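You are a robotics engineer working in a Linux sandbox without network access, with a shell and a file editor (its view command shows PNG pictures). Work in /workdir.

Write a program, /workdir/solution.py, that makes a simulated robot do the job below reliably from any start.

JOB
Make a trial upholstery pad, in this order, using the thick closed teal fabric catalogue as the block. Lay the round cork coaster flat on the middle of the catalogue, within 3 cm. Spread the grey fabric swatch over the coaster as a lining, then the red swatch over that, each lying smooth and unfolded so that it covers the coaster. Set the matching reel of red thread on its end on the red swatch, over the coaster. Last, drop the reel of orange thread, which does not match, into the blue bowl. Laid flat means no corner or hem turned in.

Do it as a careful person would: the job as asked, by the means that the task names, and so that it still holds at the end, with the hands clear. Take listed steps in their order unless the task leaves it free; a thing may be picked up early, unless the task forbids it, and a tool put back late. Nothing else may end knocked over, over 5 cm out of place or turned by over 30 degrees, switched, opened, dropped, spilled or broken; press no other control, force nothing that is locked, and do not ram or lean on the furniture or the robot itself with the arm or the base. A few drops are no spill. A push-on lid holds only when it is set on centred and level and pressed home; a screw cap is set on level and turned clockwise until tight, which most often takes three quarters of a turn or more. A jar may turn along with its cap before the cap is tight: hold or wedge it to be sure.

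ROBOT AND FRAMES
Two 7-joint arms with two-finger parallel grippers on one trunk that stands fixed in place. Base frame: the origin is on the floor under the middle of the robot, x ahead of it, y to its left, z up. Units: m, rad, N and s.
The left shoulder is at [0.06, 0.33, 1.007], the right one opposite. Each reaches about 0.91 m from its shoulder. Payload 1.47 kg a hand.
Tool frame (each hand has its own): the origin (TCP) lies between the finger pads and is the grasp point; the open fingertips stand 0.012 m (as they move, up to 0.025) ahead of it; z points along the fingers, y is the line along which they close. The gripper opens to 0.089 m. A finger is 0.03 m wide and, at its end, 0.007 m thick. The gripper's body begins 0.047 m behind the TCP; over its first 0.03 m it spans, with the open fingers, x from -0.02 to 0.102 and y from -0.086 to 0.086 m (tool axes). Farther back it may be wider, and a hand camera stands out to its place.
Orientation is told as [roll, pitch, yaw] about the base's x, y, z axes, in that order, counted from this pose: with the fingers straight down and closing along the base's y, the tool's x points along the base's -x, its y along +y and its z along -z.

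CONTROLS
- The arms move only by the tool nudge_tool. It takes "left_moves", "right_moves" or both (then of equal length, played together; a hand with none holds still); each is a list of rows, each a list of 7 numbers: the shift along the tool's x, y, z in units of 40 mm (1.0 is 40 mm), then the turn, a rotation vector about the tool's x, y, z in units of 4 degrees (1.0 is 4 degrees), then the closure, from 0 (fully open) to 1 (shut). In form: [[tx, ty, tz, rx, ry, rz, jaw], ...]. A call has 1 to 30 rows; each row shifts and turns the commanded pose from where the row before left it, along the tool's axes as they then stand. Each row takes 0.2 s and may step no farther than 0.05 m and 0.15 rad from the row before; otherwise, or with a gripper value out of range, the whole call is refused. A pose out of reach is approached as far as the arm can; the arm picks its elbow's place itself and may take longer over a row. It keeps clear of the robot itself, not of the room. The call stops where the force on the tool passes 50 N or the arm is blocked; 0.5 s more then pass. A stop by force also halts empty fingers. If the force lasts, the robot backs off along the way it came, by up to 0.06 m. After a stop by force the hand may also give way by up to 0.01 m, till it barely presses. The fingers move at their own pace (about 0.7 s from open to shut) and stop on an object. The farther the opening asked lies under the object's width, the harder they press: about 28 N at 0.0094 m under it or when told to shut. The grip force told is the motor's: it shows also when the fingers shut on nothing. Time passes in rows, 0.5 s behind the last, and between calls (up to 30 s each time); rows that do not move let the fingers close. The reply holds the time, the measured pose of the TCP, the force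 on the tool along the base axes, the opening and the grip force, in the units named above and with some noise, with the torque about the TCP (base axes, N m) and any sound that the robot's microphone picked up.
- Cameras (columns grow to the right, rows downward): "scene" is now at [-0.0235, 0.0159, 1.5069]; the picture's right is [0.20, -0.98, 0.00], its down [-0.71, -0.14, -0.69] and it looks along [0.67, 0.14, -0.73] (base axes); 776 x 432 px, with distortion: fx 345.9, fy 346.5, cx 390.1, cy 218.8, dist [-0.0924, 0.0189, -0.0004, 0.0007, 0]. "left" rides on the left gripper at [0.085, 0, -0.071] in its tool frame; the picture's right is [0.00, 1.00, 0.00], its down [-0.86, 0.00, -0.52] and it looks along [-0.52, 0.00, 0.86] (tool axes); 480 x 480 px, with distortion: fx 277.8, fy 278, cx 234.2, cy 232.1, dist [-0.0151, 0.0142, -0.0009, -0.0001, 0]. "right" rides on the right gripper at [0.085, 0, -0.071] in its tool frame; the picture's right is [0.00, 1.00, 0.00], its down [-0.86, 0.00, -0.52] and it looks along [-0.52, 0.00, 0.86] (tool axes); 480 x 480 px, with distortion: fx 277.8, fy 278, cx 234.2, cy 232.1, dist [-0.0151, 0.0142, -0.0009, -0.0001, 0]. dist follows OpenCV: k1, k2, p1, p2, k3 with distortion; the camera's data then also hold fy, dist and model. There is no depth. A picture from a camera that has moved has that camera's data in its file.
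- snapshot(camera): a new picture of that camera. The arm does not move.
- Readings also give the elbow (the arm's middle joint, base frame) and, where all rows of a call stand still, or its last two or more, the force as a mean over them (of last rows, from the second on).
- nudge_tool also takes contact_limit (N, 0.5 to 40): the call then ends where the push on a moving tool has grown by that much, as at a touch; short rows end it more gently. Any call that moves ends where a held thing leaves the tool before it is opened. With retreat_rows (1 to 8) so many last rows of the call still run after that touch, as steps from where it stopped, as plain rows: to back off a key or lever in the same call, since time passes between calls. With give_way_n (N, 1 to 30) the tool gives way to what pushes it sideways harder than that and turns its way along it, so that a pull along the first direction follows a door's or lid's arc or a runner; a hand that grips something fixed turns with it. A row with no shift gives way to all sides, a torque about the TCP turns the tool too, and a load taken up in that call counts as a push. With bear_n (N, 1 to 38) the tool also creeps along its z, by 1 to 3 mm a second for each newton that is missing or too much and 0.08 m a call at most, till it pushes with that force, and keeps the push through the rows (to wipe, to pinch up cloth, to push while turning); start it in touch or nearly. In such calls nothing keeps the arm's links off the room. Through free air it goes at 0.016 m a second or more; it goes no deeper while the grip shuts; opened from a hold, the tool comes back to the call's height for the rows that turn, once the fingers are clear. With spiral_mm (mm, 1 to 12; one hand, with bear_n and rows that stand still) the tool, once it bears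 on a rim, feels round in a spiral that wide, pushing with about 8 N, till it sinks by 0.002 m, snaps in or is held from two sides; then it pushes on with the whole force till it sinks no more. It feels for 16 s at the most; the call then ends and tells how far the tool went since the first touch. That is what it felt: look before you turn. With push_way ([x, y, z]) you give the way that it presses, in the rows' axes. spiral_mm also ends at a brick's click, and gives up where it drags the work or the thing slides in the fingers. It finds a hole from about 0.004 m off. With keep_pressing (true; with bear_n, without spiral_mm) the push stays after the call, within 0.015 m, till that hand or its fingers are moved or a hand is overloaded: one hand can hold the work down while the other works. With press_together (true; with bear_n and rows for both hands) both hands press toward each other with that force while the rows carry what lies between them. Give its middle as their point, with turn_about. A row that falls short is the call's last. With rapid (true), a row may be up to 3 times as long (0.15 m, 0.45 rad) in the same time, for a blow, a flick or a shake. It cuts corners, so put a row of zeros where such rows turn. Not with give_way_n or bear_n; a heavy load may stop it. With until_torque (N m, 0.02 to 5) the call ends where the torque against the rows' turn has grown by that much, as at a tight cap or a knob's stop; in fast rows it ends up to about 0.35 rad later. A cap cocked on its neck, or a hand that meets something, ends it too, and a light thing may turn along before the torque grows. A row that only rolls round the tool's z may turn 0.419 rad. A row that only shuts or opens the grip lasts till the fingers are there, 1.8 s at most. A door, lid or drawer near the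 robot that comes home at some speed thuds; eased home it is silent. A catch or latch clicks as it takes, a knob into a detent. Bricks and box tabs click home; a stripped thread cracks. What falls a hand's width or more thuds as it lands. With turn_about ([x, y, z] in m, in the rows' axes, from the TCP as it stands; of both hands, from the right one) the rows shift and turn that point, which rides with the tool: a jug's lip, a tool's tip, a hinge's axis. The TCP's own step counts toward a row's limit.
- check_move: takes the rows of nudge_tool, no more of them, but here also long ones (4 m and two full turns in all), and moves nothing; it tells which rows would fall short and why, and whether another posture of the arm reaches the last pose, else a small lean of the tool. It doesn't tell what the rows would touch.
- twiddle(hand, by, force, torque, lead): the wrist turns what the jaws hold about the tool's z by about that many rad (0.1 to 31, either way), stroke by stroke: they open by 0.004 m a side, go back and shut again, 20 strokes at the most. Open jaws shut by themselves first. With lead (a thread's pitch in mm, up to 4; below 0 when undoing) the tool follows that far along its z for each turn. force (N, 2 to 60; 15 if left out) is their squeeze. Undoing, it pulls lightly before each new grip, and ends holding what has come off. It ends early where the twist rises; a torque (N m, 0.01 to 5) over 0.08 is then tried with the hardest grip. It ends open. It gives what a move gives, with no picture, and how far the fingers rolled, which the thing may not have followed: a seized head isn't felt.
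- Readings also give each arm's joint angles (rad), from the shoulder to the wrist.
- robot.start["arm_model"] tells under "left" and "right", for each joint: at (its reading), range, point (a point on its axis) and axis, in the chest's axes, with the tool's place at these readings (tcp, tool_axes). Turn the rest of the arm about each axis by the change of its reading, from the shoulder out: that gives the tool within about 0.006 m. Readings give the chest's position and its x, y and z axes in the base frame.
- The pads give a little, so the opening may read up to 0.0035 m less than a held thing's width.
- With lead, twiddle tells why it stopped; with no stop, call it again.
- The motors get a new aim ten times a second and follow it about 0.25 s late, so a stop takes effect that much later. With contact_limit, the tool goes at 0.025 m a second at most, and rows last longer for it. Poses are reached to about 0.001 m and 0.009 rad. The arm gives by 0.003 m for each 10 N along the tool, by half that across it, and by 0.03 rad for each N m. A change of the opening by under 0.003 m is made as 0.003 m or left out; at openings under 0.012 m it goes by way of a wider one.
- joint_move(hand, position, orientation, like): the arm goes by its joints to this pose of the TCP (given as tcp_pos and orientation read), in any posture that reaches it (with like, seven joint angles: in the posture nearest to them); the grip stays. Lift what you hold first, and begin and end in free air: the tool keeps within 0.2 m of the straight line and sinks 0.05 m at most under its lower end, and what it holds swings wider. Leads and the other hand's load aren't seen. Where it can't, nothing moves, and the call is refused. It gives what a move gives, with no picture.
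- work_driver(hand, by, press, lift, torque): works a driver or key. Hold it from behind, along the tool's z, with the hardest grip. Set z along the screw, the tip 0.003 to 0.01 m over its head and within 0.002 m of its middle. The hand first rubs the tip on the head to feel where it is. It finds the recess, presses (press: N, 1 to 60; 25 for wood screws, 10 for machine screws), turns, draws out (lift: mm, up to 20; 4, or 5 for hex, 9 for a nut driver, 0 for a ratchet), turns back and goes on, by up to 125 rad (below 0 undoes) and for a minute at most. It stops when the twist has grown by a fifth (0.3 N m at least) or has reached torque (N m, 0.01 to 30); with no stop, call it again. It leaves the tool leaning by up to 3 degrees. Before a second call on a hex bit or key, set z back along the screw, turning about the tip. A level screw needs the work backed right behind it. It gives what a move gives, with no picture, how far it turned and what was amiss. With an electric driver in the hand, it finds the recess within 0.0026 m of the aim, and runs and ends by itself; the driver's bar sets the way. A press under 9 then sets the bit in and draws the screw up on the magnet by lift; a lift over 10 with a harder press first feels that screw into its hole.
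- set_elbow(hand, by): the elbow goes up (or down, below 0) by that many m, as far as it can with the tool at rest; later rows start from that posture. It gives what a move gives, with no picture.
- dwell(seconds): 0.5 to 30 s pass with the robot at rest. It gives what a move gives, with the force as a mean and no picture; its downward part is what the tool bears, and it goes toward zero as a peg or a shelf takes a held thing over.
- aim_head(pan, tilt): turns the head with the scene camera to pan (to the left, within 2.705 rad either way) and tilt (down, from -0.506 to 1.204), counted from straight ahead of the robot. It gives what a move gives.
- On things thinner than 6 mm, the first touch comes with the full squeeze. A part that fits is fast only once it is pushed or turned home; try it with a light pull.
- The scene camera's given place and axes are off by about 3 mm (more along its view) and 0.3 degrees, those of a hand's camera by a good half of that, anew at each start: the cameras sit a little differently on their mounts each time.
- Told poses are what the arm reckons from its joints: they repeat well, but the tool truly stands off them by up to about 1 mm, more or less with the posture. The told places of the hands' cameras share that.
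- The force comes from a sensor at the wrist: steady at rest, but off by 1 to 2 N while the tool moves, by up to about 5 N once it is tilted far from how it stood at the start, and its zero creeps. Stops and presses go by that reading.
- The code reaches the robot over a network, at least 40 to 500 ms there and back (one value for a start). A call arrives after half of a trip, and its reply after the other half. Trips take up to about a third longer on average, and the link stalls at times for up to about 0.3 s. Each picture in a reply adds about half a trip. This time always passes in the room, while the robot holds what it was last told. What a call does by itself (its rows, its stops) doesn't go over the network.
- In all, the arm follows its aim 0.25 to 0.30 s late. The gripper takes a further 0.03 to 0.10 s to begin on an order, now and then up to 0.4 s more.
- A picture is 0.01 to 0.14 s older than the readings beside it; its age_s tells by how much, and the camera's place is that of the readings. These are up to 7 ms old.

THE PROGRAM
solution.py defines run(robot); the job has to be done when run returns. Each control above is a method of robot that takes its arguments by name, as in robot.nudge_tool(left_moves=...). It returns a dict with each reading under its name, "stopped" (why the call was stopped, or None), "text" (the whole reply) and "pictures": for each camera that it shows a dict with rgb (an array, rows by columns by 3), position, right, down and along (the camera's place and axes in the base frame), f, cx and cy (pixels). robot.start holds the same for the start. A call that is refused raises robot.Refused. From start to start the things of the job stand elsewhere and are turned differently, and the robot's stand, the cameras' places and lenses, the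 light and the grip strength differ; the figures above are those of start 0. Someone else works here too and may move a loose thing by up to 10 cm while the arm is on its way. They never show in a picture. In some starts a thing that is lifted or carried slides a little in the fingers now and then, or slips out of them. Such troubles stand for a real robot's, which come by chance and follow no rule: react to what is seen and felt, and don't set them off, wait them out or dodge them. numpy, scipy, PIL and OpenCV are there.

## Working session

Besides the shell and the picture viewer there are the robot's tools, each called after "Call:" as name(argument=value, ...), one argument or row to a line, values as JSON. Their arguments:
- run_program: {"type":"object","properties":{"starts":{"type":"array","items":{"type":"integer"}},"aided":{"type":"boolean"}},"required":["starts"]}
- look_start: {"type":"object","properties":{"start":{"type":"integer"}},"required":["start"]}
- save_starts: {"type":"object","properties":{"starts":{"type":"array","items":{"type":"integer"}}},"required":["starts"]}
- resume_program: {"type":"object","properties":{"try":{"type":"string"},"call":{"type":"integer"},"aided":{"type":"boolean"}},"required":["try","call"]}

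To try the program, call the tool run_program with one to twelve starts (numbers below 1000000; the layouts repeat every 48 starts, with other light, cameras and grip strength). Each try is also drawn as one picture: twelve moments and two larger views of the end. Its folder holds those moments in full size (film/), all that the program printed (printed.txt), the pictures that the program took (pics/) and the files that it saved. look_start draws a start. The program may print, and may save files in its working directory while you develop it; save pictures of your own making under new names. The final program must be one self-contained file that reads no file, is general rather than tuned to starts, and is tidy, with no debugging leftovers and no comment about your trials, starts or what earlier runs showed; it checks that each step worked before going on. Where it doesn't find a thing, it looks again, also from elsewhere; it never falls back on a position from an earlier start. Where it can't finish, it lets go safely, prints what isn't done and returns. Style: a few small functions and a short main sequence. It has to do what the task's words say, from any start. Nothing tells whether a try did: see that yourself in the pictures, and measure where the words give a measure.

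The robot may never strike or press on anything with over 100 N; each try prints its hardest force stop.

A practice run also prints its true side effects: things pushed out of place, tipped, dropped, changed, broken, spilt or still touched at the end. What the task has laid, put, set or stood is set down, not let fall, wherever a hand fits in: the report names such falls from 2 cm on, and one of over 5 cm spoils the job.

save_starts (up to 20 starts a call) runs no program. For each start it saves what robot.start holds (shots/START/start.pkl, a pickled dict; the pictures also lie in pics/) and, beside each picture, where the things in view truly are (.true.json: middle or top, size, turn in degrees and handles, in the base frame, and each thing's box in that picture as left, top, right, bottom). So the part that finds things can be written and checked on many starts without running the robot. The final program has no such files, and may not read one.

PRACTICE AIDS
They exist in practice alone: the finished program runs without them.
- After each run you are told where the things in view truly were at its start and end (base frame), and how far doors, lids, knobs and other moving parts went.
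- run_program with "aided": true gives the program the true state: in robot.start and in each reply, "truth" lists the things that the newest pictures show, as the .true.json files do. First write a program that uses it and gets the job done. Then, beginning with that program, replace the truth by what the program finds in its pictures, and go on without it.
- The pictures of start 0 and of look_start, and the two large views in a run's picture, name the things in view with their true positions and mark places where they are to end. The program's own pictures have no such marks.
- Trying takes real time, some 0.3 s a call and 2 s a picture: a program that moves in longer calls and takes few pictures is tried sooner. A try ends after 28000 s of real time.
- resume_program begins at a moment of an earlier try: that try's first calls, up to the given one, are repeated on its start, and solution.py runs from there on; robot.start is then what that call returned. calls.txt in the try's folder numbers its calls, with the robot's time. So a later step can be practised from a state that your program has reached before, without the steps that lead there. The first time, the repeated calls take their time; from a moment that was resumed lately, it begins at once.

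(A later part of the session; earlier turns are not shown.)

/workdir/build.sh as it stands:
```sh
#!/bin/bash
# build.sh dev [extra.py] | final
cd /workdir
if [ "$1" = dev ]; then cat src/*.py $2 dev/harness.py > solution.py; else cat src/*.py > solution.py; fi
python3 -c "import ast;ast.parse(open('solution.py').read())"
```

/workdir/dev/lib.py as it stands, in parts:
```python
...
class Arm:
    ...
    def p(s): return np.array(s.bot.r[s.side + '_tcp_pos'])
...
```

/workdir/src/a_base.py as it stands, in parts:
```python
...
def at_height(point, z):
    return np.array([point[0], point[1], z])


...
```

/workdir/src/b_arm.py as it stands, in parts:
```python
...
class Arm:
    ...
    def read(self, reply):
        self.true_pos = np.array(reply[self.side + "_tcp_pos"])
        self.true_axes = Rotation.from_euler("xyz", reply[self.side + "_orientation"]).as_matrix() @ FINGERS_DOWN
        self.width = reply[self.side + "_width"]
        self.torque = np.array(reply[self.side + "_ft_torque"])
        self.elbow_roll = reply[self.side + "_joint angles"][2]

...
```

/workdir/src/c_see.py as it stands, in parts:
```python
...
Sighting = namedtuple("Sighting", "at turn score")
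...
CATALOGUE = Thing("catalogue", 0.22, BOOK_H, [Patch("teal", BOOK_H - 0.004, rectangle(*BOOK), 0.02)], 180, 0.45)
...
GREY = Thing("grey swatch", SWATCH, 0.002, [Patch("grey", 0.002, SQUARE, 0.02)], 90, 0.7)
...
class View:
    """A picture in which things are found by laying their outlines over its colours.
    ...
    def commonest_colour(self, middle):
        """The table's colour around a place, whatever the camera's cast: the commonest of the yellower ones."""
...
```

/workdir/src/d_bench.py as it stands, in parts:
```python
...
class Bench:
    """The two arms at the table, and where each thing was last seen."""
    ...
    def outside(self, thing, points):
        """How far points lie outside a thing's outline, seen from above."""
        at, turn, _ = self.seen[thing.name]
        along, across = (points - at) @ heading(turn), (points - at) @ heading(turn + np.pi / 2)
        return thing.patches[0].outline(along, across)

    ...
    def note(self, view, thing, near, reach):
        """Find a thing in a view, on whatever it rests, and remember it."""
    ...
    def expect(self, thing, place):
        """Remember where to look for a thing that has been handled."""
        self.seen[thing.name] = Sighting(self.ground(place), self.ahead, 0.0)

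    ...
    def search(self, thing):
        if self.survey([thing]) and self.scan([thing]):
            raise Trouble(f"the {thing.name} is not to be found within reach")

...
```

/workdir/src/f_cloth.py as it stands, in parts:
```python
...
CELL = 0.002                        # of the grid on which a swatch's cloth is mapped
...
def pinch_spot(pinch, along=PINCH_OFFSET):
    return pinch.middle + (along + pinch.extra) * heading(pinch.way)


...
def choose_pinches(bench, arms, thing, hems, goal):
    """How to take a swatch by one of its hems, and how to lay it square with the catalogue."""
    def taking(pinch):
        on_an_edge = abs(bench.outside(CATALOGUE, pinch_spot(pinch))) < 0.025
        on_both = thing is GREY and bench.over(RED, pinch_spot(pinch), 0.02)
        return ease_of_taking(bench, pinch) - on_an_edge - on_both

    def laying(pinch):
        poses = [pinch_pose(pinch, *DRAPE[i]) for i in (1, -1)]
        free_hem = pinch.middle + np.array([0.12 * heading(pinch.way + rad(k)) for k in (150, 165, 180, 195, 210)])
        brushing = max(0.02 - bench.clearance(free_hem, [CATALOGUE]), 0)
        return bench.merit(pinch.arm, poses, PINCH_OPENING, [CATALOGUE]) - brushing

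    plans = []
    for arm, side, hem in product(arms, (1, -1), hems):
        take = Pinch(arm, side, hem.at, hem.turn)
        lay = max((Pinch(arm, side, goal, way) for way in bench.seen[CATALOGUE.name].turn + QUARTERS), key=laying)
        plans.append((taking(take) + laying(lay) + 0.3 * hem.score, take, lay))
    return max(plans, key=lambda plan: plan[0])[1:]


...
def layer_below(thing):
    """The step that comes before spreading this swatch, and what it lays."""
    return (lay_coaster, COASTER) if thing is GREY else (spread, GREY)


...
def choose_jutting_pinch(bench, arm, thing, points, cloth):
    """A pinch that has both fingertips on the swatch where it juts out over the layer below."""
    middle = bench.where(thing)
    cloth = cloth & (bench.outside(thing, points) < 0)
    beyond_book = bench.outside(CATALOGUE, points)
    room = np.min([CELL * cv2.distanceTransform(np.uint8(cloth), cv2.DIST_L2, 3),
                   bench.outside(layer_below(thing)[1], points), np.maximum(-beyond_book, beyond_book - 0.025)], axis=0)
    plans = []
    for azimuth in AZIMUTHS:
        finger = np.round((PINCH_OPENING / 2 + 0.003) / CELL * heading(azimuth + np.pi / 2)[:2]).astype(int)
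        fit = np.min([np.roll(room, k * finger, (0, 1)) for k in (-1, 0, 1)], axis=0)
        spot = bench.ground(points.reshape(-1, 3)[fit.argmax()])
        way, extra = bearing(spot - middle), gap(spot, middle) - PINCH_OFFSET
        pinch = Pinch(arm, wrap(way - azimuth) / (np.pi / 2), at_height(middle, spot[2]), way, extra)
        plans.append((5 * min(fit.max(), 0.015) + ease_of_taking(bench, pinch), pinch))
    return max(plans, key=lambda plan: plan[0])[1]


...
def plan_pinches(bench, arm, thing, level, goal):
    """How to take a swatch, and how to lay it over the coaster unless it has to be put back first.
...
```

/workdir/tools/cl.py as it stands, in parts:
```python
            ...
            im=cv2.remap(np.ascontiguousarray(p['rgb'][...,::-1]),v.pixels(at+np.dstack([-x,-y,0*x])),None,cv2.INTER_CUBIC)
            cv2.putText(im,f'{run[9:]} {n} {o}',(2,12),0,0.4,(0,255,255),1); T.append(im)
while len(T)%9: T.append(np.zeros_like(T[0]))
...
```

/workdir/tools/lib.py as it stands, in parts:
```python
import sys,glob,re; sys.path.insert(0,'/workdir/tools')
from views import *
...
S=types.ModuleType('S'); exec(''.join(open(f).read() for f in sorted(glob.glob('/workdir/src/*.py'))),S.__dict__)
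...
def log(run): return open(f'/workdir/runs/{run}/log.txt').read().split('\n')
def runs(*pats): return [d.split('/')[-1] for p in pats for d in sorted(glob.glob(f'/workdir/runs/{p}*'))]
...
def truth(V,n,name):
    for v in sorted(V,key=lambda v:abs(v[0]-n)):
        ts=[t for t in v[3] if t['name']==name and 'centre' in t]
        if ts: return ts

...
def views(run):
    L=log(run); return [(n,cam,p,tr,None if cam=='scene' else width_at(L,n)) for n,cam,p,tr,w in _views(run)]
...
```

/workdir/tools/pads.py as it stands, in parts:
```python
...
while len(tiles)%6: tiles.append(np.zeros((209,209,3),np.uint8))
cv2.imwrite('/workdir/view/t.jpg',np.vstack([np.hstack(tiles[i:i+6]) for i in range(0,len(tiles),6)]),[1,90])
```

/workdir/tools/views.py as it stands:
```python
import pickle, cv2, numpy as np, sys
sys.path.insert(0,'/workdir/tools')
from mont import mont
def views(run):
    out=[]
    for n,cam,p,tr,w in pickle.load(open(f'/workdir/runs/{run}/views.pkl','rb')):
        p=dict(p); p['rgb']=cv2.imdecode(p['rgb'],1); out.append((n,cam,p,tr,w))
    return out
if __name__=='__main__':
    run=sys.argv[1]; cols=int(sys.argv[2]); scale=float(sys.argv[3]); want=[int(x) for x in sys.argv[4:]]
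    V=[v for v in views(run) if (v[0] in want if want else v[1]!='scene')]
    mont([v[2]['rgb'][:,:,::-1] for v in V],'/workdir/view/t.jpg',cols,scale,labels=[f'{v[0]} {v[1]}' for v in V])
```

```bash
cd /workdir; cat > /tmp/w.py <<'E'
import sys; sys.path.insert(0,'/workdir/tools')
from lib import *
R=[]
for run in runs('04','05','06','07','08','093'):
    try: L=log(run)
    except: continue
    cnt={}
    for i,l in enumerate(L):
        if '>> pinch_up' not in l: continue
        m=re.search(r'nudge (\w) \[([^\]]*)\] w ([\d.]+)',L[i+1])
        last=[x for x in L[:i] if 'SEE' in x and 'swatch' in x]
        if not m or not last: continue
        last=last[-1]; name=last.split('SEE')[1].split()[0]
        cnt[name]=cnt.get(name,0)+1
        o0=re.search(r'lies_open=([\d.]+)',last)
        end=[a for a,x in enumerate(L) if a>i and '>> lies_open' in x]
        if not end or not o0: continue
        seg='\n'.join(L[i:end[0]])
        if 'injected' in seg or 'RAISED' in seg or 'put_back' in seg: continue
        o=re.search(r'lies_open=([\d.]+)',L[end[0]-1])
        if o: R.append((run,int(l[1:4]),name,cnt[name],float(m[3]),float(o0[1]),float(o[1]),seg.count('>> drape ')))
for first in True,False:
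    for lo,hi in (0,.002),(.002,.003),(.003,.004),(.004,.01):
        x=[r for r in R if (r[3]==1)==first and lo<=r[4]<hi and r[5]>0.9]
        print('first' if first else 'later',lo,hi,len(x),np.round(np.mean([r[6] for r in x]),3) if x else '',sorted(r[6] for r in x)[:6])
for r in R:
    if r[4]>=0.004 or r[6]<0.96 and r[5]>0.9: print(r)
E
python3 /tmp/w.py; python3 - <<'E'
import sys; sys.path.insert(0,'/workdir/tools')
from lib import *
ims=[]
for run,a,b in ('093_start6020',105,127),('087_start6001',164,186),('093_start6017',123,140):
    V=[v for v in views(run) if a<=v[0]<=b and v[1]!='scene'][:5]
    ims+=[cv2.putText(cv2.resize(np.ascontiguousarray(p['rgb'][...,::-1]),(280,280)),f'{run[9:]} {n}',(3,15),0,0.5,(0,255,255),1) for n,cam,p,tr,w in V]
    while len(ims)%5: ims.append(np.zeros_like(ims[0]))
cv2.imwrite('view/t.jpg',np.vstack([np.hstack(ims[i:i+5]) for i in range(0,len(ims),5)]))
E
```

```text
first 0 0.002 21 1.0 [0.99, 1.0, 1.0, 1.0, 1.0, 1.0]
first 0.002 0.003 100 0.998 [0.92, 0.98, 0.98, 0.99, 0.99, 0.99]
first 0.003 0.004 19 1.0 [1.0, 1.0, 1.0, 1.0, 1.0, 1.0]
first 0.004 0.01 17 1.0 [1.0, 1.0, 1.0, 1.0, 1.0, 1.0]
later 0 0.002 5 0.992 [0.96, 1.0, 1.0, 1.0, 1.0]
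later 0.002 0.003 54 0.99 [0.91, 0.94, 0.95, 0.96, 0.97, 0.97]
later 0.003 0.004 11 0.995 [0.97, 0.99, 0.99, 0.99, 1.0, 1.0]
later 0.004 0.01 19 0.981 [0.86, 0.95, 0.96, 0.97, 0.97, 0.98]
('041_start104', 73, 'grey', 2, 0.0041, 1.0, 0.98, 2)
('041_start106', 57, 'grey', 1, 0.0062, 1.0, 1.0, 1)
('041_start109', 55, 'grey', 1, 0.0051, 1.0, 1.0, 1)
('043_start120', 68, 'grey', 1, 0.0068, 1.0, 1.0, 1)
('048_start125', 108, 'red', 1, 0.007, 1.0, 1.0, 2)
('048_start127', 67, 'grey', 1, 0.0051, 1.0, 1.0, 2)
('048_start128', 111, 'grey', 3, 0.0055, 0.88, 0.87, 2)
('048_start128', 372, 'grey', 13, 0.0068, 0.63, 0.64, 2)
('048_start132', 88, 'red', 1, 0.0068, 1.0, 1.0, 1)
('049_start128', 69, 'grey', 1, 0.0024, 1.0, 0.92, 2)
('049_start134', 61, 'grey', 1, 0.008, 1.0, 1.0, 1)
('049_start134', 92, 'red', 1, 0.0071, 1.0, 1.0, 1)
('049_start143', 68, 'grey', 1, 0.0048, 1.0, 1.0, 1)
('050_start144', 92, 'red', 1, 0.0056, 1.0, 1.0, 1)
('050_start146', 589, 'red', 14, 0.0043, 0.64, 1.0, 2)
('050_start147', 56, 'grey', 1, 0.0051, 1.0, 1.0, 1)
('050_start148', 63, 'grey', 1, 0.0064, 1.0, 1.0, 2)
('050_start151', 100, 'red', 1, 0.0071, 1.0, 1.0, 1)
('050_start152', 96, 'red', 1, 0.0065, 1.0, 1.0, 2)
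('051_start140', 155, 'red', 2, 0.0024, 1.0, 0.94, 1)
('053_start101', 140, 'red', 2, 0.0072, 1.0, 0.99, 2)
('053_start103', 85, 'grey', 2, 0.0065, 1.0, 1.0, 2)
('053_start107', 95, 'grey', 2, 0.0071, 1.0, 1.0, 3)
('053_start136', 163, 'red', 2, 0.0066, 1.0, 0.99, 2)
('053_start140', 87, 'grey', 2, 0.0075, 0.93, 0.98, 2)
('053_start140', 137, 'grey', 4, 0.0051, 1.0, 1.0, 1)
('053_start140', 198, 'red', 2, 0.0054, 1.0, 1.0, 2)
('053_start144', 78, 'grey', 2, 0.0072, 1.0, 1.0, 2)
('053_start148', 90, 'grey', 2, 0.0068, 1.0, 1.0, 1)
('064_start163', 124, 'red', 1, 0.0075, 1.0, 1.0, 1)
('064_start165', 92, 'red', 1, 0.0041, 1.0, 1.0, 2)
('064_start169', 90, 'red', 1, 0.0055, 1.0, 1.0, 1)
('071_start172', 215, 'red', 2, 0.0075, 1.0, 0.99, 2)
('087_start6001', 167, 'red', 2, 0.0075, 0.95, 1.0, 1)
('087_start6003', 107, 'grey', 3, 0.0053, 0.99, 0.97, 1)
('087_start6004', 149, 'red', 2, 0.0076, 0.95, 1.0, 1)
('087_start6011', 82, 'grey', 2, 0.006, 0.95, 0.96, 2)
('087_start6011', 275, 'red', 5, 0.0023, 0.92, 0.91, 2)
('087_start6012', 124, 'red', 2, 0.0021, 0.93, 0.95, 2)
('087_start6012', 199, 'red', 5, 0.0059, 0.96, 0.97, 2)
('093_start6020', 110, 'red', 2, 0.005, 0.98, 0.86, 1)
('093_start6020', 204, 'red', 5, 0.004, 0.85, 0.88, 2)
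('093_start6021', 80, 'grey', 2, 0.0065, 0.97, 1.0, 2)
('093_start6022', 150, 'grey', 4, 0.0051, 0.95, 0.95, 1)
```

View /workdir/view/t.jpg

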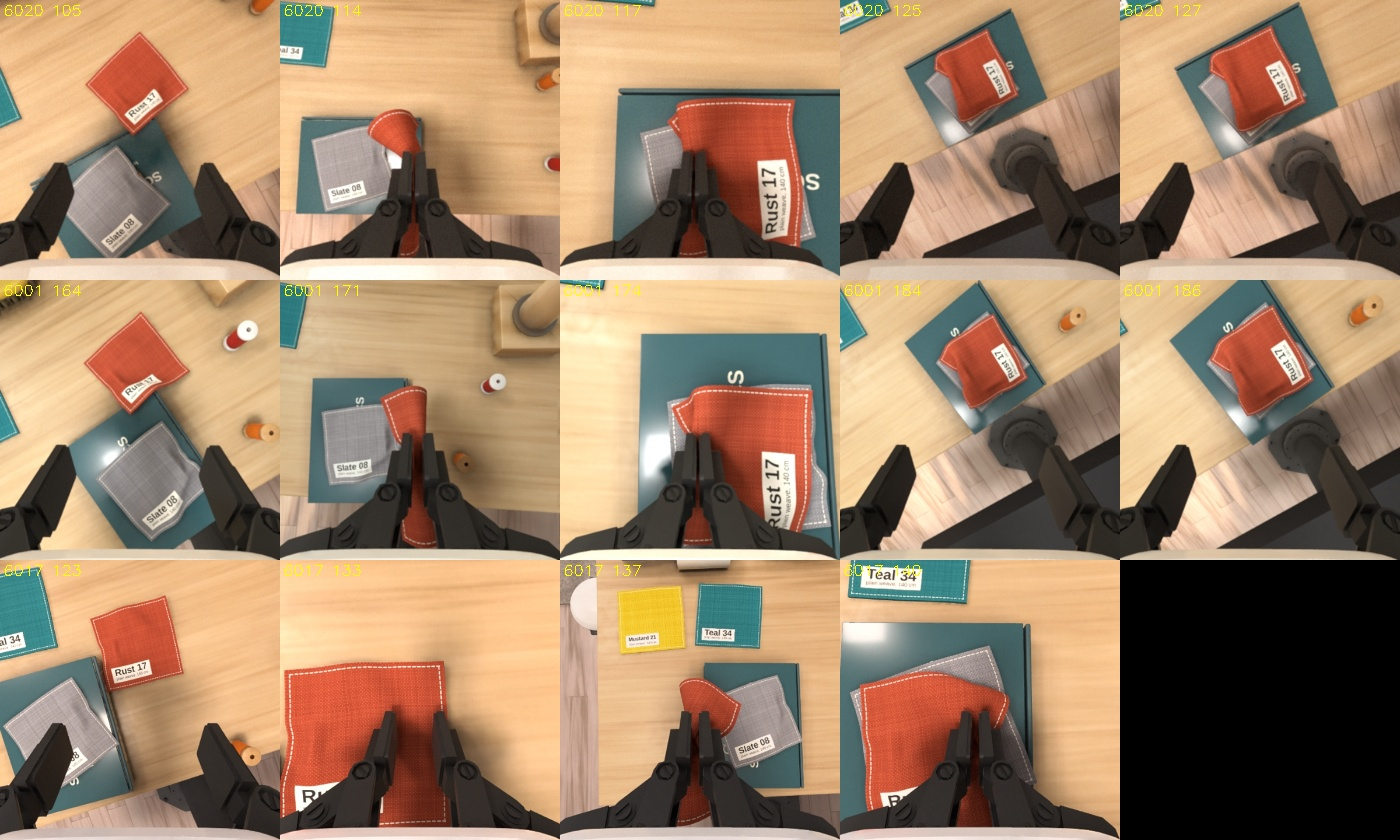

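```bash
cd /workdir; python3 - <<'E'
s=open('src/f_cloth.py').read()
def rep(a,b):
    global s
    assert s.count(a)==1,(s.count(a),a)
    s=s.replace(a,b)
i=s.index('    beyond_book = bench.outside(CATALOGUE, points)'); j=s.index('    plans = []',i)
s=s[:i]+'''    inside, outside = [CELL * cv2.distanceTransform(np.uint8(part), cv2.DIST_L2, 3) for part in (cloth, ~cloth)]
    beyond_book = bench.outside(CATALOGUE, points)
    room = np.min([inside - outside, bench.outside(layer_below(thing)[1], points),
                   np.maximum(-beyond_book, beyond_book - 0.025)], axis=0)
'''+s[j:]
open('src/f_cloth.py','w').write(s)
E
sed -n '/^def four_hems/,$p' src/f_cloth.py; awk 'length>120' src/*.py
cat > /tmp/t.py <<'E'
import sys; sys.path.insert(0,'/workdir/tools')
from lib import *
class R: pass
import pickle
for run,n,name in ('093_start6023',213,'RED'),('093_start6023',244,'RED'),('093_start6020',127,'RED'),('093_start6018',78,'GREY'),('093_start6014',112,'RED'),('093_start6020',250,'GREY'):
    V=views(run); v=[x for x in V if x[0]==n][0]; thing=getattr(S,name)
    r=R(); r.start={'head pan, tilt':[0.1,0.8]}
    for s in 'left','right': r.start.update({s+'_tcp_pos':[0.4,0,1],s+'_orientation':[0,0,0],s+'_width':0.0888,s+'_ft_torque':[0,0,0],s+'_joint angles':[0]*7})
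    b=S.Bench(r); first=[x for x in V if x[1]==v[1]][0]
    wood=S.View(first[2],np.zeros(3),0.0888).commonest_colour(b.middle)
    b.latest_view=view=S.View(v[2],wood,0.0888)
    book=np.array(truth(V,n,'fabric catalogue')[0]['centre']); b.note(view,S.CATALOGUE,S.at_height(book,0.75),0.05) or b.seen.update({'catalogue':S.Sighting(S.at_height(book,.75),np.radians(truth(V,n,'fabric catalogue')[0].get('turn',0)),1)})
    b.expect(S.COASTER,book)
    if name=='RED':
        l=[x for x in log(run) if 'SEE grey' in x and int(x[1:4])<n][-1]; m=re.search(r'ok \[([^\]]*)\] (\S+)',l)
        b.seen[S.GREY.name]=S.Sighting(np.array(m[1].split(),float),np.radians(float(m[2])),1)
    sw=b.note(view,thing._replace(least_score=0.25),S.at_height(book,0.778),0.1)
    take,lay=S.plan_pinches(b,getattr(b,v[1]),thing,False,book)
    print(run,n,sw.at,S.pinch_spot(take),round(take.side,1),round(take.extra,3),lay)
E
python3 /tmp/t.py
```

```text
def four_hems(swatch):
    return [swatch._replace(turn=swatch.turn + quarter) for quarter in QUARTERS]


def true_hems(view, thing, swatch):
    """The hems of a swatch that is not flat, without the one opposite the clearest, which may be a fold."""
    hems = [find_hem(view, thing, hem.at, hem.turn) or hem._replace(score=0.0) for hem in four_hems(swatch)]
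    clearest = np.argmax([hem.score for hem in hems])
    return [hems[clearest - k] for k in (0, 1, 3)]


def layer_below(thing):
    """The step that comes before spreading this swatch, and what it lays."""
    return (lay_coaster, COASTER) if thing is GREY else (spread, GREY)


def cloth_plan(bench, thing):
    """A grid of points around a swatch, and which of them show its cloth."""
    view, middle = bench.latest_view, bench.where(thing)
    x, y = grid(0.13, CELL)
    points = middle + np.dstack([x, y, 0 * x])
    colour, _ = view.plan(view.layer(thing.patches[0].colour), middle, 0.13, CELL)
    patches = cv2.connectedComponents(np.uint8(blur(colour, 1) > 0.5))[1]
    return points, patches == 1 + np.bincount(patches[bench.outside(thing, points) < 0], minlength=2)[1:].argmax()


def choose_tip_pinch(bench, arm, cloth):
    """A pinch across one of the two tips of a doubled-up swatch, which falls open when it hangs from that."""
    middle, extra = cloth.mean(axis=0), 0.04
    first = cloth[gap(cloth, middle).argmax()]
    pinches = []
    for tip, side in product((first, cloth[gap(cloth, first).argmax()]), (0, 2)):
        way = bearing(tip - middle)
        pinches.append(Pinch(arm, side, bench.ground(tip) - (0.01 + PINCH_OFFSET + extra) * heading(way), way, extra))
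    return max(pinches, key=lambda pinch: ease_of_taking(bench, pinch))


def choose_jutting_pinch(bench, arm, thing, points, cloth):
    """A pinch that has both fingertips on the swatch where it juts out over the layer below."""
    middle = bench.where(thing)
    cloth = cloth & (bench.outside(thing, points) < 0)
    inside, outside = [CELL * cv2.distanceTransform(np.uint8(part), cv2.DIST_L2, 3) for part in (cloth, ~cloth)]
    beyond_book = bench.outside(CATALOGUE, points)
    room = np.min([inside - outside, bench.outside(layer_below(thing)[1], points),
                   np.maximum(-beyond_book, beyond_book - 0.025)], axis=0)
    plans = []
    for azimuth in AZIMUTHS:
        finger = np.round((PINCH_OPENING / 2 + 0.003) / CELL * heading(azimuth + np.pi / 2)[:2]).astype(int)
        fit = np.min([np.roll(room, k * finger, (0, 1)) for k in (-1, 0, 1)], axis=0)
        spot = bench.ground(points.reshape(-1, 3)[fit.argmax()])
        way, extra = bearing(spot - middle), gap(spot, middle) - PINCH_OFFSET
        pinch = Pinch(arm, wrap(way - azimuth) / (np.pi / 2), at_height(middle, spot[2]), way, extra)
        plans.append((5 * min(fit.max(), 0.015) + ease_of_taking(bench, pinch), pinch))
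    return max(plans, key=lambda plan: plan[0])[1]


def put_back(bench, thing, pinch):
    """Lay the held swatch in its old place, and see that the layer below has stayed."""
    pinch = pinch._replace(middle=bench.first_seen[thing.name].at)
    drape(pinch)
    release_and_pat(pinch.arm)
    bench.expect(thing, pinch.middle)
    bench.creases.append(pinch_spot(pinch))
    persist(bench, *layer_below(thing))


def plan_pinches(bench, arm, thing, level, goal):
    """How to take a swatch, and how to lay it over the coaster unless it has to be put back first.

    One that is doubled up is taken by a tip and by a hem in turn."""
    swatch = bench.seen[thing.name]
    points, cloth = cloth_plan(bench, thing)
    if bench.over(layer_below(thing)[1], swatch.at, SWATCH / 2):
        return choose_jutting_pinch(bench, arm, thing, points, cloth), None
    hems = four_hems(swatch) if level else true_hems(bench.latest_view, thing, swatch)
    take, lay = choose_pinches(bench, [arm], thing, hems, goal)
    if level or not 0.1 < cloth.sum() * (CELL / SWATCH) ** 2 < 0.65:
        return take, lay
    bench.by_tip = not bench.by_tip
    return choose_tip_pinch(bench, arm, points[cloth]) if bench.by_tip else take, None


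def spread(bench, thing):
    """Lay a swatch flat over the coaster. One that lies badly goes back to its old place first."""
    bench.where(thing)
    arm = choose_pinches(bench, bench.arms, thing, four_hems(bench.seen[thing.name]), bench.where(COASTER))[0].arm
    goal = bench.pad(arm)
    swatch = bench.locate(thing, arm, 0.25 if thing.name in bench.first_seen else None)
    flat = lies_open(bench.latest_view, thing, swatch)
    centred = bench.over(thing, goal, 0.001 - COASTER_R)
    if flat and centred and bench.latest_view.share("cork", goal, COASTER_R) < 0.02:
        return True
    level = flat and abs(bench.outside(CATALOGUE, swatch.at)) > 0.06
    take, lay = plan_pinches(bench, arm, thing, level, goal)
    reach_for_hem(take)
    if level and lay and bench.glance(thing, arm).any():
        raise Setback(f"the {thing.name} has been moved")
    pinch_up(take)
    if lay and drape_over_coaster(bench, thing, lay):
        release_and_pat(arm)
        bench.expect(thing, goal)
    else:
        put_back(bench, thing, take)
    return False
093_start6023 213 [0.561 0.05  0.778] [ 0.605 -0.     0.778] -0.2 0.027 None
093_start6023 244 [0.562 0.05  0.778] [ 0.604 -0.004  0.778] -0.2 0.028 None
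093_start6020 127 [0.545 0.097 0.778] [0.589 0.057 0.778] 0.4 0.019 None
093_start6018 78 [ 0.571 -0.096  0.778] [ 0.537 -0.136  0.778] -1.8 0.012 None
093_start6014 112 [0.514 0.083 0.778] [0.528 0.135 0.778] 0.3 0.014 None
093_start6020 250 [0.533 0.122 0.778] [0.511 0.164 0.778] 2.0 0.007 None
```

```bash
cd /workdir; ./build.sh final; md5sum solution.py; rm -rf /tmp/src_v12; cp -r src /tmp/src_v12; python3 -m pyflakes solution.py 2>&1 | head; grep -n "_log\|open(" solution.py | head; wc -l solution.py
```

```text
83a75246c890c0df3d7ca793e7d8d8b7  solution.py
python3.13: No module named pyflakes
758:def lies_open(view, thing, swatch):
938:    flat = lies_open(bench.latest_view, thing, swatch)
1182 solution.py
```

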